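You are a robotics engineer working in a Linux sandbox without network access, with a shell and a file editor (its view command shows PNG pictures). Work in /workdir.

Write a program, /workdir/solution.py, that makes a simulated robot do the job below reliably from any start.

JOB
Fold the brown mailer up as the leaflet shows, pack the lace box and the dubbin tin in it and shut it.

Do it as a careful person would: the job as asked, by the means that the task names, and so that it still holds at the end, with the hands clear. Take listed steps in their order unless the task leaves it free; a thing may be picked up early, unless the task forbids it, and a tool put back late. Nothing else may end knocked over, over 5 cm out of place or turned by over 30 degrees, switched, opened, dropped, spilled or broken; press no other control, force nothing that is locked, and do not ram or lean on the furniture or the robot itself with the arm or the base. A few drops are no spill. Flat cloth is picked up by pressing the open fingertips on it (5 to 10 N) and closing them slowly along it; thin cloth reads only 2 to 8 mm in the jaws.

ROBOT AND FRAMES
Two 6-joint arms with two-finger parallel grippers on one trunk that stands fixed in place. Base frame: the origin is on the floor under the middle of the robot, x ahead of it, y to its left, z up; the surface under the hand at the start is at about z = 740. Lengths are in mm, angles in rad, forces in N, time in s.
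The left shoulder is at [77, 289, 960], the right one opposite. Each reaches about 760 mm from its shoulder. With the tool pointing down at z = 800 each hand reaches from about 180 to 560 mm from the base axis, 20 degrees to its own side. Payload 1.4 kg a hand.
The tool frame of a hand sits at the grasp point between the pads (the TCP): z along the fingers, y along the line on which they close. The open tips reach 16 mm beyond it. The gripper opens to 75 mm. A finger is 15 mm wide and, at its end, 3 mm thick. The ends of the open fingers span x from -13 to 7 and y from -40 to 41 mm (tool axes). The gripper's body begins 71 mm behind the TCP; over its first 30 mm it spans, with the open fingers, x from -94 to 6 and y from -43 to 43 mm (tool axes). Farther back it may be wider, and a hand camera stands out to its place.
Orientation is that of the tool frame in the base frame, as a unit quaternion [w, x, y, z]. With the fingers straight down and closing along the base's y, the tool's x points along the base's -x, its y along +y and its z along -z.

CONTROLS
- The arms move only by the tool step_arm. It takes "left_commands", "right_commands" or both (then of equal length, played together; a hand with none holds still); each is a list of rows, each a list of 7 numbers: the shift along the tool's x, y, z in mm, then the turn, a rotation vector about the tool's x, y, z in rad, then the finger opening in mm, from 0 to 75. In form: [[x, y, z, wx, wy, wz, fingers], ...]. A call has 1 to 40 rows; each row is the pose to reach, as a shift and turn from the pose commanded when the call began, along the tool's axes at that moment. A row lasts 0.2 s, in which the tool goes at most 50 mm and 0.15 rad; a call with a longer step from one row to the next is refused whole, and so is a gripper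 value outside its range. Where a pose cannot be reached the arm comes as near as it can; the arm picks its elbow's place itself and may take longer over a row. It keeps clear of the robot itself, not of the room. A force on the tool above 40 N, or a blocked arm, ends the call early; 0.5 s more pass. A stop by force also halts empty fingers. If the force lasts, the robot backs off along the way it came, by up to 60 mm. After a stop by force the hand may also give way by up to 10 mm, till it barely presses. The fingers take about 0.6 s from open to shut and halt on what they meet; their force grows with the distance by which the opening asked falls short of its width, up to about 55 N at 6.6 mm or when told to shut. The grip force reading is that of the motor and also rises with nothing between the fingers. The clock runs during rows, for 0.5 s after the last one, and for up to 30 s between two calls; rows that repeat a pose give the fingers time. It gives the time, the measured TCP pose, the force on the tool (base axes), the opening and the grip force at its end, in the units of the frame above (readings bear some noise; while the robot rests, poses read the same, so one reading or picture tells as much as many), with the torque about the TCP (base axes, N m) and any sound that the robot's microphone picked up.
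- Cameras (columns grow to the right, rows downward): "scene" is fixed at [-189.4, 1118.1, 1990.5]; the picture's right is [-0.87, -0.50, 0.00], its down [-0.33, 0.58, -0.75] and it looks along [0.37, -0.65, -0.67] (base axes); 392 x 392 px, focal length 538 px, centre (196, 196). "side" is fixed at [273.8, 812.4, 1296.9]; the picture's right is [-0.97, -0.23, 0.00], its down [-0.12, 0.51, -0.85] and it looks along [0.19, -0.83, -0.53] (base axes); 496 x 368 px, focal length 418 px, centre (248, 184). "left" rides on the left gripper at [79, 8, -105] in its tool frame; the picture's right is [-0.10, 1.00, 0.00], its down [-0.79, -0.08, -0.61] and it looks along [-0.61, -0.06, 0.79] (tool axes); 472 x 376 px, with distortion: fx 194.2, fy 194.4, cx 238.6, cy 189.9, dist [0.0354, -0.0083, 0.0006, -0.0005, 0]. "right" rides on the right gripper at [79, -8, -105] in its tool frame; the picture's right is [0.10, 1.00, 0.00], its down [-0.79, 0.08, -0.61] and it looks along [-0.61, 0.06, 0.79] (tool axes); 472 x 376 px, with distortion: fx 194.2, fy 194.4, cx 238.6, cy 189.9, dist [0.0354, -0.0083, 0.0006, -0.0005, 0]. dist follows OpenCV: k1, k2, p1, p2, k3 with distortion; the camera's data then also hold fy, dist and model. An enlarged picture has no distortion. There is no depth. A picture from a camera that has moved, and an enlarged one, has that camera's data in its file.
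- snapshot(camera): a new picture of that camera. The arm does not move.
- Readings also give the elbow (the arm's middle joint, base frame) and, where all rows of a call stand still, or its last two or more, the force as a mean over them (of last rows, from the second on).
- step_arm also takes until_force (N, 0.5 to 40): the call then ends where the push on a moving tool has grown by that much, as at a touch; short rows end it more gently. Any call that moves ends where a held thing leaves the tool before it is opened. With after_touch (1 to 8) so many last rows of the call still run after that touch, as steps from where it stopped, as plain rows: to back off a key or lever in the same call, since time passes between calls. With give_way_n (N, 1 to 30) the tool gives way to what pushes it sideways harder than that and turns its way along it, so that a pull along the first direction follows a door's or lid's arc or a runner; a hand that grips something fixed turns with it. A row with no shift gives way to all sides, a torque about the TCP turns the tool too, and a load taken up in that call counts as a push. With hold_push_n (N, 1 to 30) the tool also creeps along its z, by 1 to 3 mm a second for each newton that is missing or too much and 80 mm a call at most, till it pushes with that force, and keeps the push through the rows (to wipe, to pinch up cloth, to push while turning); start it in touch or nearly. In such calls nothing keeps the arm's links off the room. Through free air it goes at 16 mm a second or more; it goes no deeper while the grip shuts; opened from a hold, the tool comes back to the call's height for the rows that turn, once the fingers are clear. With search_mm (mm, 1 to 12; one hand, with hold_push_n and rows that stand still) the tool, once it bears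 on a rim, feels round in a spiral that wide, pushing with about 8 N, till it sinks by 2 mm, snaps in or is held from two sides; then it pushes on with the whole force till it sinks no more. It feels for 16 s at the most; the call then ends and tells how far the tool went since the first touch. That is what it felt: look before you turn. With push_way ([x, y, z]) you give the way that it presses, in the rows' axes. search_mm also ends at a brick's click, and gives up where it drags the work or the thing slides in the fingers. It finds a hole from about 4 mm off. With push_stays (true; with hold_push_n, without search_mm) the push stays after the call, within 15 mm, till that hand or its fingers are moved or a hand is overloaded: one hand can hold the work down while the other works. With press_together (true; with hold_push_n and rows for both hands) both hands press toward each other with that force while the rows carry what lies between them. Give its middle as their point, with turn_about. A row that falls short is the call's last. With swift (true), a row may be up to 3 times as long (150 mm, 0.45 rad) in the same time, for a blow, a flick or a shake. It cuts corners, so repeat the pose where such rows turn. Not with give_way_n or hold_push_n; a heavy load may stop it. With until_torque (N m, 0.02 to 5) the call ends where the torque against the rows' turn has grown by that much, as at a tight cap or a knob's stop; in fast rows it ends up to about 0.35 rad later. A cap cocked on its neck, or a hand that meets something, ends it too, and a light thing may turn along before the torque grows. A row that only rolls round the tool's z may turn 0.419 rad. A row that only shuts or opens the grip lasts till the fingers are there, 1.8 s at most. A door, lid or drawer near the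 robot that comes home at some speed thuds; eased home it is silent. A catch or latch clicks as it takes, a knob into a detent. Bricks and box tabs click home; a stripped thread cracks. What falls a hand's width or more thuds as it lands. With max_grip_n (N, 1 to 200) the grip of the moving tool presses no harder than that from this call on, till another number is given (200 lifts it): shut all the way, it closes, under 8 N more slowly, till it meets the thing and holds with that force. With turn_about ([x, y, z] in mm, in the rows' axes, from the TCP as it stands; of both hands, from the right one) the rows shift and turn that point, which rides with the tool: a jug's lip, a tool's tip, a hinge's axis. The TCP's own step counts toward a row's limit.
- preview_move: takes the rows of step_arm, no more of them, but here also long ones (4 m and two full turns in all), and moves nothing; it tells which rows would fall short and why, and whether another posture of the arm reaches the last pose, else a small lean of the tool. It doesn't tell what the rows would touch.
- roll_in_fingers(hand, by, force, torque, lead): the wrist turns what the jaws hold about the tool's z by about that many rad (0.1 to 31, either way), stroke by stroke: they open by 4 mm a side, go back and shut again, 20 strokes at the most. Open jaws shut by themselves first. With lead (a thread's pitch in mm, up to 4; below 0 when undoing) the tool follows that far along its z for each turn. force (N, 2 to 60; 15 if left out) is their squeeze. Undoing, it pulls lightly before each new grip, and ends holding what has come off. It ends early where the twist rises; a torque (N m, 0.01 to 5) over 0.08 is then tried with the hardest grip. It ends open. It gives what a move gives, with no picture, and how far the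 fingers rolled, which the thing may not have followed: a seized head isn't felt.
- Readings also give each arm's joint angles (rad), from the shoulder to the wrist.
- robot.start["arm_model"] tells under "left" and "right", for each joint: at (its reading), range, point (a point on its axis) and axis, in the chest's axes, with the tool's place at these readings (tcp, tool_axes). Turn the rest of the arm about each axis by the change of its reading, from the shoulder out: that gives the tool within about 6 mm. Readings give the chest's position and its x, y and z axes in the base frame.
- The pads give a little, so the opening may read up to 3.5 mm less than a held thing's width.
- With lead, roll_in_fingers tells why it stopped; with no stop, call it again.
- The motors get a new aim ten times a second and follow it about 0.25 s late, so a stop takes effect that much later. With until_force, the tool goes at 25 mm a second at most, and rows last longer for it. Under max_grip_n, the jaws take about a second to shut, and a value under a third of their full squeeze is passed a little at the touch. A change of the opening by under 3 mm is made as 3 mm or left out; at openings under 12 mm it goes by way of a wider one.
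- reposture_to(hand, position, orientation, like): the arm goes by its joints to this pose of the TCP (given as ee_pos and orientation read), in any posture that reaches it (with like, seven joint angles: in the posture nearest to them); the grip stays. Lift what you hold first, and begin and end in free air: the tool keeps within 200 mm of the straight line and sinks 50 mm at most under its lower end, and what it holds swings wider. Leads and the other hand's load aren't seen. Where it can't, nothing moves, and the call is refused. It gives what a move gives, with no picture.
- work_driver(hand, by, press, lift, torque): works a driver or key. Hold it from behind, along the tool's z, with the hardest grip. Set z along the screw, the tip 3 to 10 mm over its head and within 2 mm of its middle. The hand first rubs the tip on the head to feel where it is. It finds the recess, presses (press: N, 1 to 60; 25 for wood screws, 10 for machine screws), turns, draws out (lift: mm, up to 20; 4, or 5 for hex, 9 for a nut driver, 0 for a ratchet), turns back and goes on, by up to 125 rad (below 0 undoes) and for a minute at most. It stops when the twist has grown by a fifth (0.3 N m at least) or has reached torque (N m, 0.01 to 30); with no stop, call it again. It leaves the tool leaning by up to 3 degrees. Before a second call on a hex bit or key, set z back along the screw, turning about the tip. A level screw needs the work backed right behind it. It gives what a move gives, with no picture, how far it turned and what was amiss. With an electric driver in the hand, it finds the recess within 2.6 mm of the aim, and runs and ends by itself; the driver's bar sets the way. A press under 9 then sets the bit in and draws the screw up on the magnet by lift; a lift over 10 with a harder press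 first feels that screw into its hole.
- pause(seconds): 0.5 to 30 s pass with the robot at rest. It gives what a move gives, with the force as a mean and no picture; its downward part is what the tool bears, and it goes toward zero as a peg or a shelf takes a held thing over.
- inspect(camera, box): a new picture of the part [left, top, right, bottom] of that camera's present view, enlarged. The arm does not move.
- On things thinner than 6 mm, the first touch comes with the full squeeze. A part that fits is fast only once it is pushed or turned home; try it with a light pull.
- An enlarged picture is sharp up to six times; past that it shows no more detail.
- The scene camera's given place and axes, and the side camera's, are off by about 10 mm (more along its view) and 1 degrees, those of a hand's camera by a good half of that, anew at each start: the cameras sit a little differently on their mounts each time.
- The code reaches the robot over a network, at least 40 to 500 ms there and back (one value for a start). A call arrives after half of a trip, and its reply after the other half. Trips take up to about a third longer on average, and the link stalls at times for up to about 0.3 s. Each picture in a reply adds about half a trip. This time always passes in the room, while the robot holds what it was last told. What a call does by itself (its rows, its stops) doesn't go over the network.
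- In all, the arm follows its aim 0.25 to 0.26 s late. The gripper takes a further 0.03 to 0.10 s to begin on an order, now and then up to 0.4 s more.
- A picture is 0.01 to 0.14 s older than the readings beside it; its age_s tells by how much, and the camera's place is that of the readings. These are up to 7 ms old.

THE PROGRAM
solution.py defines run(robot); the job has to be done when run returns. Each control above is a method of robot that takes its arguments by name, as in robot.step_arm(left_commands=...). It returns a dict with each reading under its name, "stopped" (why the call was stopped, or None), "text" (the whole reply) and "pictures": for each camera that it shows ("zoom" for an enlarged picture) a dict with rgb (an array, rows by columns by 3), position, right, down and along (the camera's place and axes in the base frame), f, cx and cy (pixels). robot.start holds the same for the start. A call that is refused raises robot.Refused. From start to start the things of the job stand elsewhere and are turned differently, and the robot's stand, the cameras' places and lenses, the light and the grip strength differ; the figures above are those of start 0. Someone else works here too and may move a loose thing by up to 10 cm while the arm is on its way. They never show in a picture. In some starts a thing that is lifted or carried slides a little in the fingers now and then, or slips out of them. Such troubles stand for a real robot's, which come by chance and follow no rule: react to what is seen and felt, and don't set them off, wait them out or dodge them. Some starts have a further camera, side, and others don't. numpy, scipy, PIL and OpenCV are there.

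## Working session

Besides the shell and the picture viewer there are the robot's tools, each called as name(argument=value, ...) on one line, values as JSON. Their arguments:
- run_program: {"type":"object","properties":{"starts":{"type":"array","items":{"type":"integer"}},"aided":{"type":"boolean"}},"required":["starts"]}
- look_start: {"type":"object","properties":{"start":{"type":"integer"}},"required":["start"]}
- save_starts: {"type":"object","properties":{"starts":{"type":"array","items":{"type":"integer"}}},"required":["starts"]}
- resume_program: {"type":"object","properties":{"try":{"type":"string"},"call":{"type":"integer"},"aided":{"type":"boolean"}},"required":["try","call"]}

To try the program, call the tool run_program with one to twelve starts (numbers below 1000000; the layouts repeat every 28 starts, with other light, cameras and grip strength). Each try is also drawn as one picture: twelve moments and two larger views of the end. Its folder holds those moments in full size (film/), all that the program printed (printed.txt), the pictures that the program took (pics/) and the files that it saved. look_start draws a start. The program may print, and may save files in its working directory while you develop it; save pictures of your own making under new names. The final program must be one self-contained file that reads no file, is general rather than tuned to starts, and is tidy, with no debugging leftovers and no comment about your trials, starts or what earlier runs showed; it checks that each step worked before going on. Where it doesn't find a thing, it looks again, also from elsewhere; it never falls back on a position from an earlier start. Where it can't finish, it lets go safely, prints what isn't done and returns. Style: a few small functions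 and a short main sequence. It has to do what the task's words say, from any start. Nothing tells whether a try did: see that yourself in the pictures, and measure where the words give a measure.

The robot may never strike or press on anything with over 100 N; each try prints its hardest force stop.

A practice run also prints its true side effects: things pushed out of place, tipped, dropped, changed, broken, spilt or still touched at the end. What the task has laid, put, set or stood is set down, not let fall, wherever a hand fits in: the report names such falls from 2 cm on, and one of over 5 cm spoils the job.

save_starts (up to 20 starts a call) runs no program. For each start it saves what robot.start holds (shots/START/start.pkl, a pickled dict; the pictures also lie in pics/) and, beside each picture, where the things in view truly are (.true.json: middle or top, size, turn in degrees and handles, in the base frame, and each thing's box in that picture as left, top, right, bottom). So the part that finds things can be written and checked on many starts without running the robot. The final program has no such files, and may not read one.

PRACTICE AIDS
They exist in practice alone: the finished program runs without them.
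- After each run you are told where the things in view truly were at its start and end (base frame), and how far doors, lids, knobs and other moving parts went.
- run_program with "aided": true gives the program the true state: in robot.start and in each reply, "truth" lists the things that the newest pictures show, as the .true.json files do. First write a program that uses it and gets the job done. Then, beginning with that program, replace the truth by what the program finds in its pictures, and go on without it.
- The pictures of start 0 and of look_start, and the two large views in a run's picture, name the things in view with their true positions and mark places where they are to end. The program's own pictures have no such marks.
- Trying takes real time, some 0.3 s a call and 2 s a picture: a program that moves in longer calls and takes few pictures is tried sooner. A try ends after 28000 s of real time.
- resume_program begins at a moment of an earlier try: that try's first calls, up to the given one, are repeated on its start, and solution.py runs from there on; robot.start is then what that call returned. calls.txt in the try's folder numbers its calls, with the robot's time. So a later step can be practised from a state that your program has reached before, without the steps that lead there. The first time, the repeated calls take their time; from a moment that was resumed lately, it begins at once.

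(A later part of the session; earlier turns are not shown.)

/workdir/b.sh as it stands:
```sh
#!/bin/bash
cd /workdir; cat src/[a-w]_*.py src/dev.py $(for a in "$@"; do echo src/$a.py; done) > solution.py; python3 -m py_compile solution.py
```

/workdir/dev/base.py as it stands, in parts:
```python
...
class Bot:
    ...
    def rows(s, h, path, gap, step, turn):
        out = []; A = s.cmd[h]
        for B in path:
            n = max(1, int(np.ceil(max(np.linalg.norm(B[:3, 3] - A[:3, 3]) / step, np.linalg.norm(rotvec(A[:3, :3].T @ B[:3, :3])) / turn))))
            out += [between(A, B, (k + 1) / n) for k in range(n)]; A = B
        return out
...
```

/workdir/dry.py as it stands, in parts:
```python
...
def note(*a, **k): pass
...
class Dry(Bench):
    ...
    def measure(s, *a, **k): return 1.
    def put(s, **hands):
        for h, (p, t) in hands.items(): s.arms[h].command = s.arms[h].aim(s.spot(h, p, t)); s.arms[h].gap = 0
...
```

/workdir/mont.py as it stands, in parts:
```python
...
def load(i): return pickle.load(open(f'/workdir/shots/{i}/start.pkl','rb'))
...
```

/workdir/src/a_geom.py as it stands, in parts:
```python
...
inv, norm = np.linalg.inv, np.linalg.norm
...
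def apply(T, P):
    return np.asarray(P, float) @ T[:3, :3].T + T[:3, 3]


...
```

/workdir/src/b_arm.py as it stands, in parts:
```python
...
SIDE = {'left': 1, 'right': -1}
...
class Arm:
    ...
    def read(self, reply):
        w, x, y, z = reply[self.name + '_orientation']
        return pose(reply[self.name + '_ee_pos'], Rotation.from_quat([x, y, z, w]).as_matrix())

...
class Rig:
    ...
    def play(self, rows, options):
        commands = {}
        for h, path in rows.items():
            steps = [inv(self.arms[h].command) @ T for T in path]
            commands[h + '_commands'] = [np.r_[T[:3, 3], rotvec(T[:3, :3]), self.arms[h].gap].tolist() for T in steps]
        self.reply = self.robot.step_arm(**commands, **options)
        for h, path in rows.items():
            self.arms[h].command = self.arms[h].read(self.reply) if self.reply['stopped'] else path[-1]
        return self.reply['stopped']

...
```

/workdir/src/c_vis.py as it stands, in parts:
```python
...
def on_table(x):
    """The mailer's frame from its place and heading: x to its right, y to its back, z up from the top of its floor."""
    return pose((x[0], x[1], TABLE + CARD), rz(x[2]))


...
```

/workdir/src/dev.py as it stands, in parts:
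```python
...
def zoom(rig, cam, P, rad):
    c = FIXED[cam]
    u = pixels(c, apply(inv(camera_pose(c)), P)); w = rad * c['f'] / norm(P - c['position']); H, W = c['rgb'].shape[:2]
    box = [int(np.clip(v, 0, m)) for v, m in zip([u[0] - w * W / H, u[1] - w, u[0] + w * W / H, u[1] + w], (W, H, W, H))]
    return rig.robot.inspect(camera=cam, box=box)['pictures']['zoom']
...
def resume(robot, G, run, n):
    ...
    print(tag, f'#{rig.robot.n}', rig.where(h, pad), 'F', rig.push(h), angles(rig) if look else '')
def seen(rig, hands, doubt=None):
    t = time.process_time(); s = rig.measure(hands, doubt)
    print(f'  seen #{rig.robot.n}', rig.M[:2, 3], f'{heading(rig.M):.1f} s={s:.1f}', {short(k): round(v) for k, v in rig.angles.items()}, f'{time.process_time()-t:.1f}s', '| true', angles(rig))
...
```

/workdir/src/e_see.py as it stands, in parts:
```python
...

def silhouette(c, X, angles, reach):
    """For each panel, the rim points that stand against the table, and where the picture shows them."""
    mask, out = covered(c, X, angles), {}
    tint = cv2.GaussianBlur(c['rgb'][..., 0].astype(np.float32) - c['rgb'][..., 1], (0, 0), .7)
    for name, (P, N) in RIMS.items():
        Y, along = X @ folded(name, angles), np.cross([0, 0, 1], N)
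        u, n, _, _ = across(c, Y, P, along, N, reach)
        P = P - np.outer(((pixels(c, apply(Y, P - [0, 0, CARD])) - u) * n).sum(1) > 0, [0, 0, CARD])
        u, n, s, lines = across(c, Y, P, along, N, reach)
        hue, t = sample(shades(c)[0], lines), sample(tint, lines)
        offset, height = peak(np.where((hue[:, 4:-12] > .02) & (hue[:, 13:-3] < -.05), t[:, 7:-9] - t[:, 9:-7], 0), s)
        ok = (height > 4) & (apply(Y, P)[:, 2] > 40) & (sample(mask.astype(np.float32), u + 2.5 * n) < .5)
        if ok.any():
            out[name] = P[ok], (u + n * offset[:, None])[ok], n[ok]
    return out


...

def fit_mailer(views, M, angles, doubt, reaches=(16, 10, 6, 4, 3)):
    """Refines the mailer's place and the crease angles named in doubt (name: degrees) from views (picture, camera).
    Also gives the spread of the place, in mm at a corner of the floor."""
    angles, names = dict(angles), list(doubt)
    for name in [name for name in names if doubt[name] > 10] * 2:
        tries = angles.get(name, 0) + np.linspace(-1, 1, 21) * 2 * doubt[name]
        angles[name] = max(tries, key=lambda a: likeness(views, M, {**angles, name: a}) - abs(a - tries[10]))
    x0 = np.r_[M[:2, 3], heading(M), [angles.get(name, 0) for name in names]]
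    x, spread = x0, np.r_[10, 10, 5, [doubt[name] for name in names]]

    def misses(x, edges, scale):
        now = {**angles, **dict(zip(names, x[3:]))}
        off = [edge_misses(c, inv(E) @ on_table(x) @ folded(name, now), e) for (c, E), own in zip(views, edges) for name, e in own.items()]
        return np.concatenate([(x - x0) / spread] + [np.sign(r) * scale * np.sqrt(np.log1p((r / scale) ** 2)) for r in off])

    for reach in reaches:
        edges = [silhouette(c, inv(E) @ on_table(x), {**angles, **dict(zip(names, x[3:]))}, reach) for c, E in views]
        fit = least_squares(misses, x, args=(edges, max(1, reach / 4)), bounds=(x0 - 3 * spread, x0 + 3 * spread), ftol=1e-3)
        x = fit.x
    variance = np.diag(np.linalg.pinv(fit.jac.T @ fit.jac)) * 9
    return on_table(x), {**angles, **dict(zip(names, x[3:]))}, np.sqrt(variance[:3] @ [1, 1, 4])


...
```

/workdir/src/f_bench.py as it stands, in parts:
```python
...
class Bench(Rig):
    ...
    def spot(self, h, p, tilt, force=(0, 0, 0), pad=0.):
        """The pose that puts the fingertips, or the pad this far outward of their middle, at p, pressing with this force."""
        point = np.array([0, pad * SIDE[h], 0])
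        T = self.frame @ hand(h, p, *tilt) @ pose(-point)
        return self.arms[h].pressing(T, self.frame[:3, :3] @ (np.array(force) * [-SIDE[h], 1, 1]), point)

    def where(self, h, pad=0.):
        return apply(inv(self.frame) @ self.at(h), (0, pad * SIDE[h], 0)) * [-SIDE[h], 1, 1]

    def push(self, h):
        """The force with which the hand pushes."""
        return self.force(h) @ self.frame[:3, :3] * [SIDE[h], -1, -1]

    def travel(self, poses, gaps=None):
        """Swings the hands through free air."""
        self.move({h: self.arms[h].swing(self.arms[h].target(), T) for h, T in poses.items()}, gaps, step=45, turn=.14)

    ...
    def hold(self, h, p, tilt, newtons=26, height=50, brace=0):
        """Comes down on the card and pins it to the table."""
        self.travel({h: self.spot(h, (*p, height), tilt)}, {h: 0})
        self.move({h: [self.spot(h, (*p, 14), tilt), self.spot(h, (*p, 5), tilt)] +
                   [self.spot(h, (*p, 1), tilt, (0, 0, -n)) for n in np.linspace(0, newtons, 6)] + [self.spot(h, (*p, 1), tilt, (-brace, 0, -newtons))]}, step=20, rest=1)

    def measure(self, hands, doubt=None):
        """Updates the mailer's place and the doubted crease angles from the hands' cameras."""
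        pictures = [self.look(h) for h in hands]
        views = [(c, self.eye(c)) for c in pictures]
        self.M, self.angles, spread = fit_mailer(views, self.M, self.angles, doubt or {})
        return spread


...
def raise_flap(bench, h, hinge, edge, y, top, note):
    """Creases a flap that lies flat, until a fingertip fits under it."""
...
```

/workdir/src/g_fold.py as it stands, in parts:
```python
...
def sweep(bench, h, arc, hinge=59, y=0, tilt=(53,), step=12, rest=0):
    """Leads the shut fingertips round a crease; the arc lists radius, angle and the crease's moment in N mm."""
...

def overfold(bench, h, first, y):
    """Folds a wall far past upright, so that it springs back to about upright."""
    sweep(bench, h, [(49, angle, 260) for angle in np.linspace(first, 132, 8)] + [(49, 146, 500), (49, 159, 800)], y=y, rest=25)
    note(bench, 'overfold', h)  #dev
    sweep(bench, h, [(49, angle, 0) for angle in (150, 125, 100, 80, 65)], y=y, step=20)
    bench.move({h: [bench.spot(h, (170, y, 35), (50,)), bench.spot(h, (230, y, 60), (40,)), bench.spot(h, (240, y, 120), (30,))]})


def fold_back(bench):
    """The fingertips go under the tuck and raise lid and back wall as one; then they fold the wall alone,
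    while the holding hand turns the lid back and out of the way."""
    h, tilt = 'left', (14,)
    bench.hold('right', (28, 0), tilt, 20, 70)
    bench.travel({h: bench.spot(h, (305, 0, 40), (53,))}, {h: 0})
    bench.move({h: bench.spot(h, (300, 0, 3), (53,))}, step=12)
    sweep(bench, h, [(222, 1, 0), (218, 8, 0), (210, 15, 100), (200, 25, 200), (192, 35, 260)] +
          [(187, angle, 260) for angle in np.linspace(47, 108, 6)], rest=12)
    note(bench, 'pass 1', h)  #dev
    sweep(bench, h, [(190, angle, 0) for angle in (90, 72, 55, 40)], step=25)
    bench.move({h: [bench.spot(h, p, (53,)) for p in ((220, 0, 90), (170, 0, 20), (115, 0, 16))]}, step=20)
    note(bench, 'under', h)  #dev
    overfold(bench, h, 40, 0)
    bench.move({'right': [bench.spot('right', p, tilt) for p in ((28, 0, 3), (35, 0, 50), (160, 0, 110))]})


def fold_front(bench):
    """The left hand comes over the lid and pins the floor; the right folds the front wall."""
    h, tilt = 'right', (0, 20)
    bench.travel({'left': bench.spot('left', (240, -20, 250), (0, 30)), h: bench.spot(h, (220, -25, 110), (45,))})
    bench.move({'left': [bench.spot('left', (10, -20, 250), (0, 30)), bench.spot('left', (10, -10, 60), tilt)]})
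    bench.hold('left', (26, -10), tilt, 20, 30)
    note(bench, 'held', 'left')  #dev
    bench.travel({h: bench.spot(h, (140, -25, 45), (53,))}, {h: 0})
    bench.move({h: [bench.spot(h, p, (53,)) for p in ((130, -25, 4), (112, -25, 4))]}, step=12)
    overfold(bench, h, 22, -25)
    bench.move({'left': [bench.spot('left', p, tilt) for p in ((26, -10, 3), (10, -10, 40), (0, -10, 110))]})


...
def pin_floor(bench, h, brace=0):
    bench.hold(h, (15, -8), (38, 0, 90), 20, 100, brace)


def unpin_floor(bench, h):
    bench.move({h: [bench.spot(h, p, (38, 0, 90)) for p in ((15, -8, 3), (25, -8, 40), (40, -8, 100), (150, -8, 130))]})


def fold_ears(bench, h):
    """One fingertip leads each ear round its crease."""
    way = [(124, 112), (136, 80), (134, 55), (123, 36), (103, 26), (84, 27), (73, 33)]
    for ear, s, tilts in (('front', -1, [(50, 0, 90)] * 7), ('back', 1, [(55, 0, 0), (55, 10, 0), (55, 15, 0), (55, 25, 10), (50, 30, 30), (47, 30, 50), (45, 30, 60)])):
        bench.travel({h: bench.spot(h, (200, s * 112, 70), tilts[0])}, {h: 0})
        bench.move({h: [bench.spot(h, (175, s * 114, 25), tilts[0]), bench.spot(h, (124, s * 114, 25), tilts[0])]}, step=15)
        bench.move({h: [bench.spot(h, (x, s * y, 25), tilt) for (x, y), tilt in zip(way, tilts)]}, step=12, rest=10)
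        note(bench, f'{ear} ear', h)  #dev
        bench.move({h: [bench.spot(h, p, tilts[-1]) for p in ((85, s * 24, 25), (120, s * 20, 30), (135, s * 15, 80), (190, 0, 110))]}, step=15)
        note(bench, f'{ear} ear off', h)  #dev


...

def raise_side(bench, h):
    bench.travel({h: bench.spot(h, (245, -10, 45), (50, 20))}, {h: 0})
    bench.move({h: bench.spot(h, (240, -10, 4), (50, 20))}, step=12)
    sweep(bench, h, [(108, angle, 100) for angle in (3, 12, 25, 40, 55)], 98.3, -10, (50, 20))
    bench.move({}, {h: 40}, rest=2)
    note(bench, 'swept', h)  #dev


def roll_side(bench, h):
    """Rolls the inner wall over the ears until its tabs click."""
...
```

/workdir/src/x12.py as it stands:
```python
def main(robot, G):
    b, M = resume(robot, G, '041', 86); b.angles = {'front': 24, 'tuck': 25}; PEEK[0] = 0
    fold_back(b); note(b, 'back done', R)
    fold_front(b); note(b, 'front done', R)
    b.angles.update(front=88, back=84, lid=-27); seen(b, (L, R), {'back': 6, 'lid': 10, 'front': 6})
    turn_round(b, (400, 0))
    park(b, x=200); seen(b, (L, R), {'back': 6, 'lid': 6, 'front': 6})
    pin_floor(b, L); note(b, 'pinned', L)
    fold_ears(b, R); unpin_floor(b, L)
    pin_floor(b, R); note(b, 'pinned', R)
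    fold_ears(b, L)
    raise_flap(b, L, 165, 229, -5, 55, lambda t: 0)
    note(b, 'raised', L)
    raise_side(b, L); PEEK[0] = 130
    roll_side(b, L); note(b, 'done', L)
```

View /workdir/v/a.png

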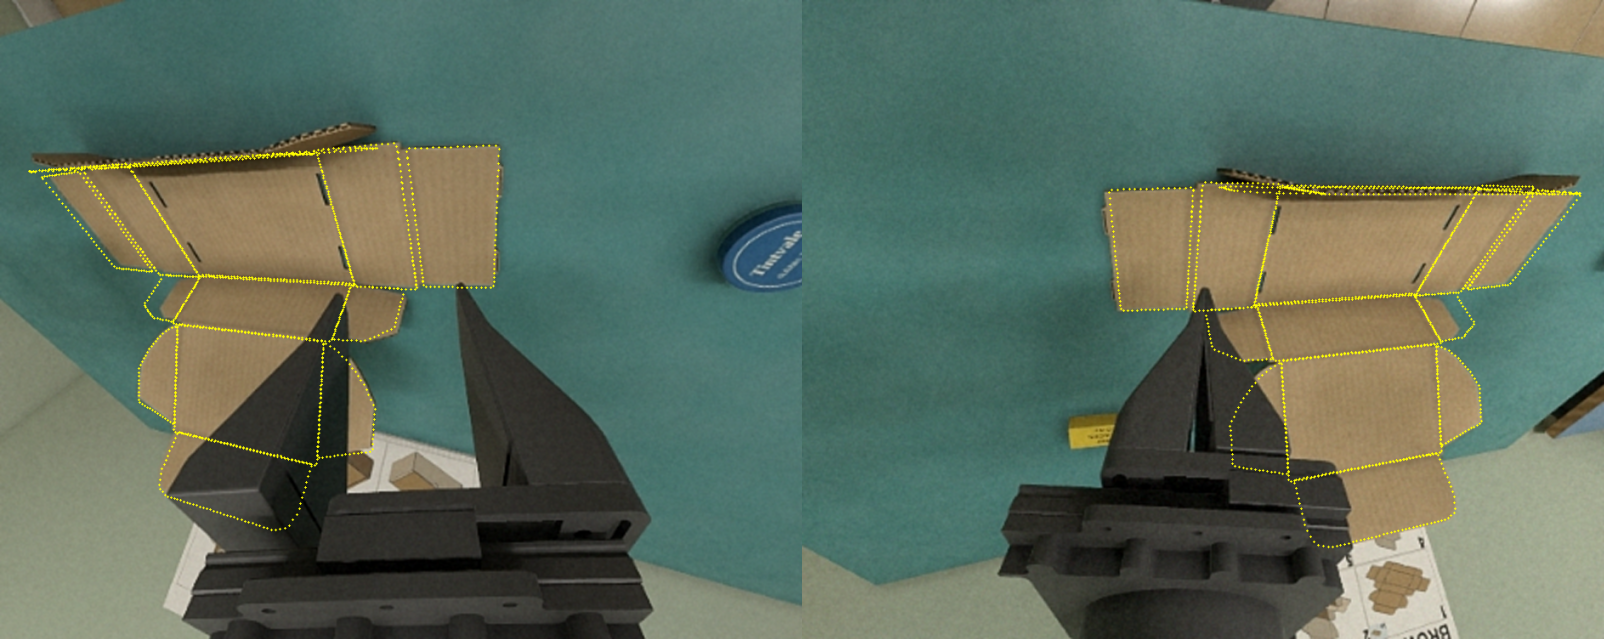

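```bash
cd /workdir; python3 - <<'E'
s=open('src/b_arm.py').read()
s=s.replace("""        for h, path in rows.items():
            self.arms[h].command = self.arms[h].read(self.reply) if self.reply['stopped'] else path[-1]
""","""        for h, arm in self.arms.items():
            arm.command = arm.read(self.reply) if self.reply['stopped'] else rows.get(h, [arm.command])[-1]
""")
open('src/b_arm.py','w').write(s)
s=open('src/e_see.py').read()
s=s.replace("def silhouette(c, X, angles, reach):","def silhouette(c, X, angles, reach, near):")
s=s.replace("ok = (height > 4) & (apply(Y, P)[:, 2] > 40) &","ok = (height > 4) & (apply(Y, P)[:, 2] > 40) & (norm(apply(Y, P), axis=1) < near) &")
s=s.replace("def fit_mailer(views, M, angles, doubt, reaches=(16, 10, 6, 4, 3)):","def fit_mailer(views, M, angles, doubt, near=600):")
s=s.replace("    for reach in reaches:\n        edges = [silhouette(c, inv(E) @ on_table(x), {**angles, **dict(zip(names, x[3:]))}, reach)","    for reach in (16, 10, 6, 4, 3):\n        edges = [silhouette(c, inv(E) @ on_table(x), {**angles, **dict(zip(names, x[3:]))}, reach, near)")
open('src/e_see.py','w').write(s)
s=open('src/f_bench.py').read()
s=s.replace("def measure(self, hands, doubt=None):","def measure(self, hands, doubt=None, near=600):").replace("fit_mailer(views, self.M, self.angles, doubt or {})","fit_mailer(views, self.M, self.angles, doubt or {}, near)")
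open('src/f_bench.py','w').write(s)
s=open('src/dev.py').read()
s=s.replace("def seen(rig, hands, doubt=None):\n    t = time.process_time(); s = rig.measure(hands, doubt)","def seen(rig, hands, doubt=None, near=600):\n    t = time.process_time(); s = rig.measure(hands, doubt, near)")
open('src/dev.py','w').write(s)
s=open('src/g_fold.py').read()
s=s.replace("def overfold(bench, h, first, y):","def overfold(bench, h, first, y, moment):").replace("(49, 159, 800)]","(49, 160, moment)]")
s=s.replace("overfold(bench, h, 40, 0)","overfold(bench, h, 40, 0, 1100)").replace("overfold(bench, h, 22, -25)","overfold(bench, h, 22, -25, 750)")
s=s.replace("bench.hold('right', (28, 0), tilt, 20, 70)","bench.hold('right', (28, 0), tilt, 15, 70)").replace("bench.hold('left', (26, -10), tilt, 20, 30)","bench.hold('left', (26, -10), tilt, 11, 30)")
s=s.replace("[(55, 0, 0), (55, 10, 0), (55, 15, 0),","[(50, 12, 0), (52, 12, 0), (55, 15, 0),")
s=s.replace("""def raise_side(bench, h):
    bench.travel({h: bench.spot(h, (245, -10, 45), (50, 20))}, {h: 0})
""","""def raise_side(bench, h):
    bench.travel({h: bench.spot(h, (190, -10, 90), (40, 20))}, {h: 0})
    seen(bench, (h,), {h + ' inner': 6}, 260)  #dev
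    bench.travel({h: bench.spot(h, (250, -10, 45), (50, 20))}, {h: 0})
""")
open('src/g_fold.py','w').write(s)
E
cat > t.py <<'E'
exec(open('/workdir/dry.py').read())
def seen(*a): pass
for soft,x,y in ((0,365,15),(1,400,-15)):
    b = Dry(on_table([x,y,-90]),soft); b.put(left=((200, -30, 130), (15,)), right=((200, -30, 130), (15,)))
    b.sets = [dict(back=a, lid=l, tuck=t, front=85) for a, l, t in ((88, -22, 25),)]; b.lim=8
    pin_floor(b, L); fold_ears(b, R); unpin_floor(b, L); pin_floor(b, R); fold_ears(b, L)
    b.sets[0].update({f'{h} {e} ear':72 for h in SIDE for e in ('front','back')})
    raise_flap(b, L, 165, 229, -5, 55, lambda t: 0); raise_side(b,L); roll_side(b,L)
    print()
E
time python3 t.py
```

```text
fold_ears:81 n25 m0.30 rfinger-right front ear=-1@5s0
fold_ears:81 n30 m0.51 rfinger-right back ear=-1@4s0
fold_ears:81 n25 m0.31 lfinger-left front ear=-1@5s0
fold_ears:81 n30 m0.48 lfinger-left back ear=-1@4s0
prise:146 n9 m0.94 lfinger-left wing=1@8s0
prise:146 n9 m0.90 lfinger-left wing=-1@6s0
prise:148 n3 m0.90 lfinger-left wing=-0@0s0
straddle:93 n1 m0.58 lfinger-left front ear=8@0s0
straddle:93 n1 m0.58 lfinger-left front ear=8@0s0
straddle:93 n1 m0.58 lfinger-left front ear=8@0s0
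straddle:93 n2 m0.60 lfinger-left front ear=6@1s0
straddle:93 n1 m0.63 lfinger-left front ear=6@0s0
straddle:93 n1 m0.63 lfinger-left front ear=6@0s0
straddle:93 n3 m0.66 lfinger-left front ear=2@2s0 lfinger-left back ear=6@2s0
straddle:93 n1 m0.74 lfinger-left front ear=2@0s0 lfinger-left back ear=6@0s0
straddle:93 n1 m0.74 lfinger-left front ear=2@0s0 lfinger-left back ear=6@0s0
straddle:93 n3 m0.77 lfinger-left front ear=-1@2s0 lfinger-left back ear=2@2s0
straddle:93 n1 m0.84 lfinger-left front ear=-1@0s0 lfinger-left back ear=4@0s0
straddle:93 n1 m0.85 lfinger-left front ear=-1@0s0 lfinger-left back ear=4@0s0
straddle:93 n1 m0.88 lfinger-left front ear=-1@0s0 lfinger-left back ear=3@0s0
straddle:93 n1 m0.88 lfinger-left front ear=-1@0s0 lfinger-left back ear=4@0s0
straddle:93 n1 m0.88 lfinger-left front ear=-1@0s0 lfinger-left back ear=4@0s0
roll_side:118 n9 m0.88 lfinger-left front ear=-1@0s0 lfinger-left back ear=4@0s0
roll_side:120 n4 m0.88 lfinger-left front ear=5@0s0 lfinger-left back ear=7@0s0


real	0m20.621s
user	0m20.454s
sys	0m0.099s
```

```bash
cd /workdir; sed -i "s/turn_round(b, (400, 0))/turn_round(b, (385, 0))/; s/165, 229, -5, 55/165, 229, -16, 55/" src/x12.py; ./b.sh x12
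```

```text
(no output)
```

resume_program(try="041_start0", call=86, aided=true)

```text
start 0: the program ran to its end; ended at 353 s after 123 calls; force stops 2, the hardest at 43 N; side effects: mailer is still touched; picture: runs/043_start0/film.png
truly, at the start (base frame, mm): brown mailer middle [411.0, -49.0, 741.0], turned -98.0 degrees; lace box middle [647.0, -268.0, 748.0], turned -96.0 degrees; brown mailer inside top [415.0, -50.0, 743.0], turned -98.0 degrees; dubbin tin middle [428.0, 370.0, 749.0], turned 167.0 degrees; brown mailer left front ear middle [340.0, 84.0, 741.0], turned to -0.0 degrees (shut 90.0, open 0.0); brown mailer left wall top middle [435.0, 114.0, 741.0], turned to 0.0 degrees (shut 90.0, open 0.0); brown mailer left outer wall middle [430.0, 80.0, 741.0], turned to -0.0 degrees (shut 90.0, open 0.0); brown mailer left inner wall middle [440.0, 148.0, 741.0], turned to 0.0 degrees (shut 90.0, open 0.0); brown mailer front wall middle [322.0, -36.0, 741.0], turned to 0.0 degrees (shut 90.0, open 0.0); brown mailer left back ear middle [517.0, 58.0, 741.0], turned to 0.0 degrees (shut 90.0, open 0.0); brown mailer back wall middle [501.0, -62.0, 741.0], turned to -0.0 degrees (shut 90.0, open 0.0); brown mailer right front ear middle [305.0, -156.0, 741.0], turned to -0.0 degrees (shut 90.0, open 0.0); brown mailer right inner wall middle [382.0, -246.0, 741.0], turned to 0.0 degrees (shut 90.0, open 0.0); brown mailer left lid wing middle [605.0, 34.0, 741.0], turned to 0.0 degrees (shut 90.0, open 0.0); brown mailer right outer wall middle [392.0, -178.0, 741.0], turned to -0.0 degrees (shut 90.0, open 0.0); brown mailer right wall top middle [387.0, -212.0, 741.0], turned to 0.0 degrees (shut 90.0, open 0.0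)
truly, at the end (base frame, mm): brown mailer middle [387.0, -57.0, 741.0], turned -90.0 degrees; lace box middle [647.0, -268.0, 748.0], turned -96.0 degrees; brown mailer inside top [391.0, -57.0, 743.0], turned -90.0 degrees; dubbin tin middle [428.0, 370.0, 749.0], turned 167.0 degrees; brown mailer front wall middle [317.0, -56.0, 771.0], turned to 68.4 degrees (shut 90.0, open 0.0); brown mailer left front ear middle [338.0, 54.0, 777.0], turned to 53.8 degrees (shut 90.0, open 0.0); brown mailer back wall middle [454.0, -57.0, 772.0], turned to 75.9 degrees (shut 90.0, open 0.0); brown mailer left back ear middle [431.0, 48.0, 777.0], turned to 66.3 degrees (shut 90.0, open 0.0); brown mailer left outer wall middle [388.0, 73.0, 742.0], turned to 0.1 degrees (shut 90.0, open 0.0); brown mailer right front ear middle [338.0, -163.0, 778.0], turned to 63.2 degrees (shut 90.0, open 0.0); brown mailer left wall top middle [389.0, 108.0, 742.0], turned to -0.2 degrees (shut 90.0, open 0.0); brown mailer right back ear middle [429.0, -160.0, 777.0], turned to 71.7 degrees (shut 90.0, open 0.0); brown mailer left lid wing middle [505.0, 53.0, 843.0], turned to 0.1 degrees (shut 90.0, open 0.0); brown mailer right outer wall middle [386.0, -187.0, 742.0], turned to 0.0 degrees (shut 90.0, open 0.0); brown mailer left inner wall middle [389.0, 142.0, 742.0], turned to 0.0 degrees (shut 90.0, open 0.0); brown mailer lid middle [503.0, -58.0, 842.0], turned to -32.1 degrees (shut 90.0, open 0.0)
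truly, parts that move: brown mailer left front ear turns from 90 (shut) to 0 (open) degrees: -0 at the start, -18 to 122.2 on the way, 53.8 at the end; brown mailer left wall top turns from 90 (shut) to 0 (open) degrees: 0 at the start, -0.2 to 7.2 on the way, -0.2 at the end; brown mailer left outer wall turns from 90 (shut) to 0 (open) degrees: -0 at the start, -0 to 6.9 on the way, 0.1 at the end; brown mailer left inner wall turns from 90 (shut) to 0 (open) degrees: 0 at the start, 0 to 6.6 on the way, 0 at the end; brown mailer front wall turns from 90 (shut) to 0 (open) degrees: 0 at the start, 0 to 141.5 on the way, 68.4 at the end; brown mailer left back ear turns from 90 (shut) to 0 (open) degrees: 0 at the start, -66.3 to 122.4 on the way, 66.3 at the end; brown mailer back wall turns from 90 (shut) to 0 (open) degrees: -0 at the start, -0 to 157.5 on the way, 75.9 at the end; brown mailer right front ear turns from 90 (shut) to 0 (open) degrees: -0 at the start, -18 to 128.7 on the way, 63.2 at the end
.8] F [-0.6 -0.2  0.6] g74 M[387.0, -57.0, 741.0],-91.0,t0 bw=76 fw=69 l=-32 lbe=66 lfe=66 rbe=72 rfe=63
  seen #176 [381.2 -35.2] -90.6 s=12.9 {'f': 75, 't': 25, 'b': 80, 'l': -35, 'li': -5} 0.2s | true M[387.0, -57.0, 741.0],-91.0,t0 bw=76 fw=69 l=-32 lbe=66 lfe=66 rbe=72 rfe=63
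swept #181 [162.9 -10.5  85.3] F [ 0.3 -0.4  0.5] g40 M[387.0, -57.0, 741.0],-91.0,t0 bw=76 fw=69 l=-32 lbe=66 lfe=66 rbe=72 rfe=63
jaw 122 88 42 40 lag[0. 0. 0.] #183 [122.4  -9.7  88.2] F [-0.6  0.3  0.2] g40 M[387.0, -57.0, 741.0],-91.0,t0 bw=76 fw=69 l=-32 lbe=66 lfe=66 rbe=72 rfe=63
jaw 100 85 40 40 lag[0. 0. 0.] #185 [100.4 -11.2  85.3] F [0.1 0.2 0.4] g40 M[387.0, -57.0, 741.0],-91.0,t0 bw=76 fw=69 l=-32 lbe=66 lfe=66 rbe=72 rfe=63
jaw 88 82 40 40 lag[0. 0. 0.] #187 [ 88.5 -12.2  81.3] F [-1.2  0.8 -0.8] g40 M[387.0, -57.0, 741.0],-91.0,t0 bw=76 fw=69 l=-32 lbe=66 lfe=66 rbe=72 rfe=63
jaw 80 75 40 40 lag[0. 0. 0.] #189 [ 80.9 -12.6  74.7] F [-0.3  0.5 -0.3] g40 M[387.0, -57.0, 741.0],-91.0,t0 bw=76 fw=69 l=-32 lbe=66 lfe=66 rbe=72 rfe=63
jaw 76 66 40 40 lag[0. 0. 0.] #191 [ 76.5 -11.9  65.7] F [-0.7  0.8  0.2] g40 M[387.0, -57.0, 741.0],-91.0,t0 bw=76 fw=69 l=-32 lbe=66 lfe=66 rbe=72 rfe=63
jaw 73 58 40 40 lag[0. 0. 0.] #193 [ 73.6 -10.8  58.9] F [-0.6  0.  -0.4] g40 M[387.0, -57.0, 741.0],-91.0,t0 bw=76 fw=69 l=-32 lbe=66 lfe=66 rbe=72 rfe=63
jaw 71 51 37 37 lag[0. 0. 0.] #195 [71.3 -8.5 52.1] F [-1.   0.6 -1.2] g37 M[387.0, -57.0, 741.0],-91.0,t0 bw=76 fw=69 l=-32 lbe=66 lfe=64 rbe=72 rfe=63
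jaw 71 43 28 34 lag[0. 0. 0.] #197 [71.3 -7.9 43. ] F [-1.   0.9 -0.3] g34 M[387.0, -57.0, 741.0],-91.0,t0 bw=76 fw=70 l=-32 lbe=66 lfe=62 rbe=72 rfe=63
jaw 75 34 15 27 lag[0. 0. 0.] #199 [75.1 -9.1 35.1] F [-0.4  1.5 -0.4] g27 M[387.0, -57.0, 741.0],-91.0,t0 bw=76 fw=68 l=-32 lbe=66 lfe=62 rbe=72 rfe=63
jaw 80 26 4 21 lag[0. 0. 0.] #201 [81.6 -9.  26.7] F [-2.6  1.5 -1.8] g21 M[387.0, -57.0, 741.0],-91.0,t0 bw=76 fw=69 l=-32 lbe=66 lfe=60 rbe=72 rfe=63
jaw 86 22 0 15 lag[0. 0. 0.] #203 [87.1 -7.1 23. ] F [-1.8  0.6 -1.2] g15 M[387.0, -57.0, 741.0],-90.0,t0 bw=76 fw=69 l=-32 lbe=66 lfe=59 rbe=72 rfe=63
pinched #205 [94.6 -8.1 22.1] F [-1.2 -0.1 -0.6] g0 M[387.0, -57.0, 741.0],-90.0,t0 bw=76 fw=68 l=-32 lbe=66 lfe=59 rbe=72 rfe=63
opened #207 [94.6 -8.9 21.5] F [ 0.3 -0.7  0.6] g30 M[387.0, -57.0, 741.0],-90.0,t0 bw=76 fw=68 l=-32 lbe=66 lfe=54 rbe=72 rfe=63
done #209 [95.2 -8.2 99.4] F [-0.1 -0.4  0.1] g30 M[387.0, -57.0, 741.0],-90.0,t0 bw=76 fw=68 l=-32 lbe=66 lfe=54 rbe=72 rfe=63
```

```bash
cd /workdir; head -32 runs/043_start0/printed.txt | cut -c1-180; python3 - <<'E'
import pickle,numpy as np
d=pickle.load(open('/workdir/runs/043_start0/log.pkl','rb'))
for e in d['log']:
    if (106<=e['n']<=113 or 155<=e['n']<=173) and e['name']=='step_arm':
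        r=e['r']; print(e['n'], r['left_ee_pos'], r['left_contact_force'], '|', r['right_ee_pos'], r['right_contact_force'])
E
```

```text
pass 1 #93 [  4.3  -1.2 181.5] F [-0.   0.9 -1.6] g0 M[372.0, -39.0, 741.0],0.0,t0 bw=98 fw=24 l=10 tf=29
under #96 [113.9  -1.5  17.9] F [ 0.3  0.9 -0.7] g0 M[372.0, -39.0, 741.0],0.0,t0 bw=47 fw=24 l=1 tf=26
overfold #99 [13.1 -0.5 17. ] F [ -5.5  -2.1 -16.2] g0 M[372.0, -41.0, 741.0],-1.0,t0 bw=158 fw=24 l=-64 lbe=-66 rbe=-66 tf=12
back done #103 [161.6   2.5 106.4] F [ 0.6 -1.7  0.2] g0 M[372.0, -41.0, 741.0],-1.0,t0 bw=85 fw=24 l=-33 lbe=-34 rbe=-34 tf=19
held #108 [25.7 -7.3  5.6] F [ -0.6   0.4 -19.8] g0 M[372.0, -41.0, 741.0],-1.0,t0 bw=85 fw=24 l=-33 lbe=-34 rbe=-34
STOP 111 stopped in row 21 (left hand): the force on the tool passed its limit at 40 N (the readings are from after the stop); the commanded pose is now the measured one
overfold #112 [ 14.4 -24.1  31.9] F [-2.7 -1.3 -3.7] g0 M[371.0, -32.0, 741.0],-2.0,t0 bw=82 fw=142 l=-32 lbe=-33 lfe=-18 rbe=-33 rfe=-18
front done #116 [238.7 -25.2 120.8] F [-0.3  0.1  1.2] g0 M[371.0, -32.0, 741.0],-2.0,t0 bw=82 fw=75 l=-32 lbe=-33 lfe=-10 rbe=-33 rfe=-10 tf=19
  seen #118 [366.1 -27.2] -0.3 s=2.6 {'f': 76, 't': 25, 'b': 84, 'l': -36} 0.4s | true M[371.0, -32.0, 741.0],-2.0,t0 bw=82 fw=75 l=-32 lbe=-33 lfe=-10 rbe=-33 rfe=-10 tf=19
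pinched #122 [-62.3 -35.7  37.4] F [ 0.7 -0.6 -0. ] g2 M[371.0, -36.0, 742.0],-1.0,t1 bw=80 fw=89 l=-32 lbe=-33 lfe=-10 rbe=-33 rfe=-10
  seen #128 [380.3  -5.2] -88.8 s=1.0 {'f': 75, 't': 25, 'b': 80, 'l': -35} 0.5s | true M[383.0, -14.0, 741.0],-90.0,t0 lbe=-29 lfe=-10 rbe=-33 rfe=-10
pinned #131 [ 14.  -12.9   0.2] F [ -5.8   1.6 -28.4] g0 M[383.0, -15.0, 741.0],-90.0,t0 bw=80 fw=75 l=-32 lbe=-29 lfe=-10 rbe=-33 rfe=-10
front ear #135 [ 76.8 -30.6  19.5] F [-0.2 -1.6 -0.7] g0 M[384.0, -15.0, 741.0],-90.0,t0 bw=80 fw=70 l=-32 lbe=-29 lfe=-10 rbe=-33 rfe=129
front ear off #137 [190.4  -3.5 108.4] F [0.  0.8 0.2] g0 M[384.0, -15.0, 741.0],-90.0,t0 bw=80 fw=70 l=-32 lbe=-29 lfe=-10 rfe=70
back ear #141 [76.9 34.2 20.1] F [-2.4  1.6 -0.5] g0 M[384.0, -15.0, 741.0],-90.0,t0 bw=79 fw=72 lbe=-29 lfe=-10 rbe=132 rfe=80
back ear off #143 [190.1  -1.3 108.2] F [ 0.2 -0.   1.4] g0 M[384.0, -15.0, 741.0],-90.0,t0 bw=79 fw=68 lbe=-29 lfe=-10 rbe=72 rfe=63
STOP 146 stopped in row 13 (right hand): the force on the tool passed its limit at 43 N (the readings are from after the stop); the commanded pose is now the measured one
pinned #147 [12.4 -8.7  5.8] F [ 1.5 -0.7 -4.9] g0 M[384.0, -15.0, 742.0],-90.0,t0 bw=79 fw=68 lbe=-29 lfe=-10 rbe=72 rfe=63
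front ear #151 [ 75.3 -32.5  24.1] F [-1.1 -1.  -0.1] g0 M[384.0, -17.0, 741.0],-90.0,t0 bw=79 fw=69 l=-32 lbe=-29 lfe=122 rbe=72 rfe=63
front ear off #153 [190.5  -0.7 109.9] F [ 0.3  1.3 -0.1] g0 M[384.0, -17.0, 741.0],-90.0,t0 bw=79 fw=69 l=-32 lbe=-29 lfe=67 rbe=72 rfe=63
back ear #157 [75.9 31.7 22.5] F [-1.4  0.4 -0.1] g0 M[383.0, -17.0, 741.0],-89.0,t0 bw=76 fw=69 l=-32 lbe=122 lfe=67 rbe=72 rfe=63
back ear off #159 [190.8   0.1 107.8] F [0.1 0.6 1.1] g0 M[383.0, -17.0, 741.0],-89.0,t0 bw=76 fw=69 l=-32 lbe=67 lfe=67 rbe=72 rfe=63
raised #174 [213.3 -17.4 101.8] F [-0.6 -0.2  0.6] g74 M[387.0, -57.0, 741.0],-91.0,t0 bw=76 fw=69 l=-32 lbe=66 lfe=66 rbe=72 rfe=63
  seen #176 [381.2 -35.2] -90.6 s=12.9 {'f': 75, 't': 25, 'b': 80, 'l': -35, 'li': -5} 0.2s | true M[387.0, -57.0, 741.0],-91.0,t0 bw=76 fw=69 l=-32 lbe=66 lfe=66 rbe=72 rfe=63
swept #181 [162.9 -10.5  85.3] F [ 0.3 -0.4  0.5] g40 M[387.0, -57.0, 741.0],-91.0,t0 bw=76 fw=69 l=-32 lbe=66 lfe=66 rbe=72 rfe=63
jaw 122 88 42 40 lag[0. 0. 0.] #183 [122.4  -9.7  88.2] F [-0.6  0.3  0.2] g40 M[387.0, -57.0, 741.0],-91.0,t0 bw=76 fw=69 l=-32 lbe=66 lfe=66 rbe=72 rfe=63
jaw 100 85 40 40 lag[0. 0. 0.] #185 [100.4 -11.2  85.3] F [0.1 0.2 0.4] g40 M[387.0, -57.0, 741.0],-91.0,t0 bw=76 fw=69 l=-32 lbe=66 lfe=66 rbe=72 rfe=63
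jaw 88 82 40 40 lag[0. 0. 0.] #187 [ 88.5 -12.2  81.3] F [-1.2  0.8 -0.8] g40 M[387.0, -57.0, 741.0],-91.0,t0 bw=76 fw=69 l=-32 lbe=66 lfe=66 rbe=72 rfe=63
jaw 80 75 40 40 lag[0. 0. 0.] #189 [ 80.9 -12.6  74.7] F [-0.3  0.5 -0.3] g40 M[387.0, -57.0, 741.0],-91.0,t0 bw=76 fw=69 l=-32 lbe=66 lfe=66 rbe=72 rfe=63
jaw 76 66 40 40 lag[0. 0. 0.] #191 [ 76.5 -11.9  65.7] F [-0.7  0.8  0.2] g40 M[387.0, -57.0, 741.0],-91.0,t0 bw=76 fw=69 l=-32 lbe=66 lfe=66 rbe=72 rfe=63
jaw 73 58 40 40 lag[0. 0. 0.] #193 [ 73.6 -10.8  58.9] F [-0.6  0.  -0.4] g40 M[387.0, -57.0, 741.0],-91.0,t0 bw=76 fw=69 l=-32 lbe=66 lfe=66 rbe=72 rfe=63
jaw 71 51 37 37 lag[0. 0. 0.] #195 [71.3 -8.5 52.1] F [-1.   0.6 -1.2] g37 M[387.0, -57.0, 741.0],-91.0,t0 bw=76 fw=69 l=-32 lbe=66 lfe=64 rbe=72 rfe=63
106 [353.8, -15.9, 791.8] [-0.2, -0.6, -0.6] | [346.6, -266.7, 865.9] [1.1, -0.1, 0.2]
107 [352.5, -15.2, 761.5] [-0.4, 0.6, 19.8] | [346.5, -266.6, 865.9] [-0.3, -0.6, 0.2]
109 [352.5, -15.1, 761.5] [-1.5, 0.9, 17.8] | [347.8, -189.2, 796.6] [0.4, -0.2, 0.9]
110 [352.6, -15.1, 761.5] [-0.3, 0.4, 18.5] | [347.0, -162.0, 753.2] [0.6, 0.1, 0.7]
111 [353.3, -12.1, 763.9] [1.5, 0.1, 5.7] | [349.0, -63.9, 780.4] [1.3, -2.7, 3.7]
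113 [353.2, -12.2, 763.9] [-0.1, 0.7, 5.6] | [348.6, -133.4, 788.1] [0.0, 0.3, 0.0]
155 [488.5, 122.4, 783.1] [1.5, 0.1, -0.7] | [371.7, -39.6, 757.1] [0.8, 0.6, 3.1]
156 [401.6, 67.3, 781.1] [-0.4, 1.4, 0.1] | [371.5, -39.8, 757.1] [0.6, 1.2, 3.3]
158 [372.8, 185.9, 868.4] [-0.6, -0.1, -1.1] | [371.5, -39.8, 757.1] [1.6, -0.7, 3.3]
160 [364.8, 186.0, 816.4] [-1.6, 1.0, 0.9] | [371.5, -39.8, 757.1] [0.6, 1.0, 4.4]
161 [364.9, 185.7, 762.0] [-0.8, 0.1, -0.1] | [371.5, -39.8, 757.1] [1.4, 0.3, 2.9]
162 [373.4, 142.6, 770.4] [0.8, 5.4, -1.5] | [370.9, -43.8, 757.0] [-0.2, -3.8, 6.5]
163 [375.3, 136.7, 781.8] [-0.6, 2.4, -1.7] | [370.6, -43.9, 757.0] [0.2, -1.4, 3.5]
164 [375.4, 133.8, 792.0] [1.6, 2.0, -1.1] | [370.4, -44.0, 757.0] [0.6, -2.7, 4.3]
165 [374.9, 130.8, 800.6] [1.8, 3.0, -0.3] | [370.4, -44.1, 756.9] [0.7, -2.5, 7.0]
166 [363.9, 190.5, 791.2] [0.7, -0.3, -0.8] | [370.4, -43.9, 756.9] [0.8, -2.9, 6.6]
167 [365.4, 199.0, 774.4] [-0.7, -0.6, 3.2] | [370.4, -43.9, 756.9] [-0.3, -2.6, 6.9]
168 [364.7, 176.4, 781.5] [0.7, 1.6, 0.4] | [370.4, -43.8, 756.9] [0.3, -2.7, 6.5]
169 [365.2, 170.7, 803.6] [1.4, -0.5, -0.2] | [370.4, -43.8, 756.9] [0.2, -2.9, 7.2]
170 [366.4, 162.5, 818.9] [0.2, -0.2, -0.8] | [370.4, -43.8, 756.9] [-0.6, -2.7, 7.1]
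171 [366.7, 150.7, 829.9] [-0.6, 0.6, -1.2] | [370.4, -43.8, 756.9] [-0.3, -2.8, 7.1]
172 [365.6, 203.4, 827.2] [0.5, 0.2, -0.6] | [370.4, -43.7, 756.9] [-0.2, -2.6, 6.5]
173 [364.0, 204.0, 863.4] [0.2, 0.6, -0.6] | [370.4, -43.7, 756.9] [-0.7, -3.6, 6.5]
```

```bash
cd /workdir; cat > src/x14.py <<'E'
def main(robot, G):
    b, M = resume(robot, G, '043', 110); h = R
    sweep(b, h, [(49, angle, 260) for angle in np.linspace(22, 116, 7)], y=-25)
    for a, m in ((124, 260), (130, 260), (136, 300), (141, 400), (146, 500), (150, 570), (154, 640), (158, 720)):
        sweep(b, h, [(49, a, m)], y=-25, step=3)
        note(b, f'{a}', h); print('     L', b.where(L), b.push(L), b.reply['left_wrist_torque'])
        if a in (136, 146): zoom(b, 'scene', apply(b.M, (0, 0, 60)), 200); zoom(b, 'side', apply(b.M, (0, 0, 60)), 200)
        if b.reply['stopped']: print(b.reply['text'][:900]); break
E
./b.sh x14
```

```text
(no output)
```

resume_program(try="043_start0", call=110, aided=true)

```text
start 0: the program ran to its end; ended at 196 s after 21 calls; force stops 0; side effects: mailer is still touched; mailer front is still touched; picture: runs/044_start0/film.png
truly, at the start (base frame, mm): brown mailer middle [411.0, -49.0, 741.0], turned -98.0 degrees; lace box middle [647.0, -268.0, 748.0], turned -96.0 degrees; brown mailer inside top [415.0, -50.0, 743.0], turned -98.0 degrees; dubbin tin middle [428.0, 370.0, 749.0], turned 167.0 degrees; brown mailer left front ear middle [340.0, 84.0, 741.0], turned to -0.0 degrees (shut 90.0, open 0.0); brown mailer left wall top middle [435.0, 114.0, 741.0], turned to 0.0 degrees (shut 90.0, open 0.0); brown mailer left outer wall middle [430.0, 80.0, 741.0], turned to -0.0 degrees (shut 90.0, open 0.0); brown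 mailer left inner wall middle [440.0, 148.0, 741.0], turned to 0.0 degrees (shut 90.0, open 0.0); brown mailer front wall middle [322.0, -36.0, 741.0], turned to 0.0 degrees (shut 90.0, open 0.0); brown mailer left back ear middle [517.0, 58.0, 741.0], turned to 0.0 degrees (shut 90.0, open 0.0); brown mailer back wall middle [501.0, -62.0, 741.0], turned to -0.0 degrees (shut 90.0, open 0.0); brown mailer right front ear middle [305.0, -156.0, 741.0], turned to -0.0 degrees (shut 90.0, open 0.0); brown mailer right inner wall middle [382.0, -246.0, 741.0], turned to 0.0 degrees (shut 90.0, open 0.0); brown mailer left lid wing middle [605.0, 34.0, 741.0], turned to 0.0 degrees (shut 90.0, open 0.0); brown mailer right outer wall middle [392.0, -178.0, 741.0], turned to -0.0 degrees (shut 90.0, open 0.0); brown mailer right wall top middle [387.0, -212.0, 741.0], turned to 0.0 degrees (shut 90.0, open 0.0)
truly, at the end (base frame, mm): brown mailer middle [372.0, -41.0, 741.0], turned -1.0 degrees; lace box middle [647.0, -268.0, 748.0], turned -96.0 degrees; brown mailer inside top [372.0, -37.0, 743.0], turned -1.0 degrees; dubbin tin middle [428.0, 370.0, 749.0], turned 167.0 degrees; brown mailer front wall middle [371.0, -70.0, 752.0], turned to 160.5 degrees (shut 90.0, open 0.0); brown mailer back wall middle [372.0, 21.0, 773.0], turned to 84.5 degrees (shut 90.0, open 0.0); brown mailer left front ear middle [270.0, -79.0, 776.0], turned to -75.4 degrees (shut 90.0, open 0.0); brown mailer left back ear middle [256.0, 37.0, 770.0], turned to -33.5 degrees (shut 90.0, open 0.0); brown mailer left outer wall middle [242.0, -39.0, 742.0], turned to 0.0 degrees (shut 90.0, open 0.0); brown mailer lid middle [373.0, 60.0, 849.0], turned to -32.7 degrees (shut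 90.0, open 0.0); brown mailer right front ear middle [473.0, -81.0, 776.0], turned to -75.4 degrees (shut 90.0, open 0.0); brown mailer right back ear middle [489.0, 34.0, 770.0], turned to -33.5 degrees (shut 90.0, open 0.0); brown mailer left wall top middle [207.0, -39.0, 742.0], turned to -0.0 degrees (shut 90.0, open 0.0); brown mailer left lid wing middle [262.0, 61.0, 850.0], turned to 0.1 degrees (shut 90.0, open 0.0); brown mailer right outer wall middle [502.0, -42.0, 742.0], turned to 0.0 degrees (shut 90.0, open 0.0); brown mailer right lid wing middle [483.0, 59.0, 850.0], turned to 0.1 degrees (shut 90.0, open 0.0)
truly, parts that move: brown mailer left front ear turns from 90 (shut) to 0 (open) degrees: -0 at the start, -75.4 to -0 on the way, -75.4 at the end; brown mailer left wall top turns from 90 (shut) to 0 (open) degrees: 0 at the start, 0 to 0 on the way, -0 at the end; brown mailer left outer wall turns from 90 (shut) to 0 (open) degrees: -0 at the start, -0 to 0.4 on the way, 0 at the end; brown mailer left inner wall turns from 90 (shut) to 0 (open) degrees: 0 at the start, 0 to 0 on the way, 0 at the end; brown mailer front wall turns from 90 (shut) to 0 (open) degrees: 0 at the start, 0 to 160.5 on the way, 160.5 at the end; brown mailer left back ear turns from 90 (shut) to 0 (open) degrees: 0 at the start, -66.3 to 0.2 on the way, -33.5 at the end; brown mailer back wall turns from 90 (shut) to 0 (open) degrees: -0 at the start, -0 to 157.5 on the way, 84.5 at the end; brown mailer right front ear turns from 90 (shut) to 0 (open) degrees: -0 at the start, -75.4 to -0 on the way, -75.4 at the end
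124 #113 [ 34.7 -24.6  39.3] F [-2.4  0.3 -2.4] g0 M[372.0, -41.0, 741.0],-1.0,t0 bw=85 fw=126 l=-33 lbe=-34 rbe=-34
     L [25.9 -7.9  4.9] [  0.2   0.3 -17.9] [0.06, 0.05, -0.01]
130 #115 [ 29.6 -24.5  35.5] F [-3.7 -0.3 -1.9] g0 M[372.0, -41.0, 741.0],-1.0,t0 bw=85 fw=133 l=-33 lbe=-34 rbe=-34
     L [26.4 -8.9  4.6] [ -0.3   2.5 -18.6] [0.02, 0.03, -0.03]
136 #117 [ 26.2 -25.1  32.8] F [-5.9  0.8 -4.6] g0 M[372.0, -41.0, 741.0],-1.0,t0 bw=85 fw=138 l=-33 lbe=-34 lfe=-6 rbe=-34 rfe=-6
     L [26.3 -8.1  4.9] [  0.1   1.5 -18.6] [0.03, 0.01, -0.02]
141 #121 [ 23.5 -24.3  30.3] F [-8.6 -0.6 -7.5] g0 M[372.0, -41.0, 741.0],-1.0,t0 bw=85 fw=142 l=-33 lbe=-34 lfe=-16 rbe=-34 rfe=-16
     L [26.7 -8.3  4.8] [ -0.8   1.8 -19.1] [0.02, 0.03, 0.03]
146 #123 [ 20.7 -25.5  27.3] F [-11.7   1.4 -12.4] g0 M[372.0, -41.0, 741.0],-1.0,t0 bw=85 fw=147 l=-33 lbe=-34 lfe=-28 rbe=-34 rfe=-28
     L [26.4 -8.2  4.9] [ -0.2   1.9 -19.2] [0.04, 0.04, -0.01]
150 #127 [ 19.4 -25.3  24.3] F [-11.6   1.2 -12.3] g0 M[372.0, -41.0, 741.0],-1.0,t0 bw=84 fw=151 l=-33 lbe=-34 lfe=-40 rbe=-34 rfe=-40
     L [26.7 -8.2  4.7] [ -0.6   1.5 -18.3] [0.01, 0.03, -0.01]
154 #129 [ 17.5 -24.2  19.5] F [-6.7 -0.4 -8.9] g0 M[372.0, -41.0, 741.0],-1.0,t0 bw=84 fw=157 l=-33 lbe=-34 lfe=-63 rbe=-34 rfe=-63
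     L [26.5 -8.2  4.8] [ -0.2   1.6 -18.6] [0.05, 0.03, -0.02]
158 #131 [ 15.6 -23.2  17.9] F [-10.1  -0.3 -14. ] g0 M[372.0, -41.0, 741.0],-1.0,t0 bw=84 fw=160 l=-33 lbe=-34 lfe=-75 rbe=-34 rfe=-75
     L [26.2 -7.8  4.9] [  0.2   0.9 -18.3] [0.05, 0.04, 0.01]
```

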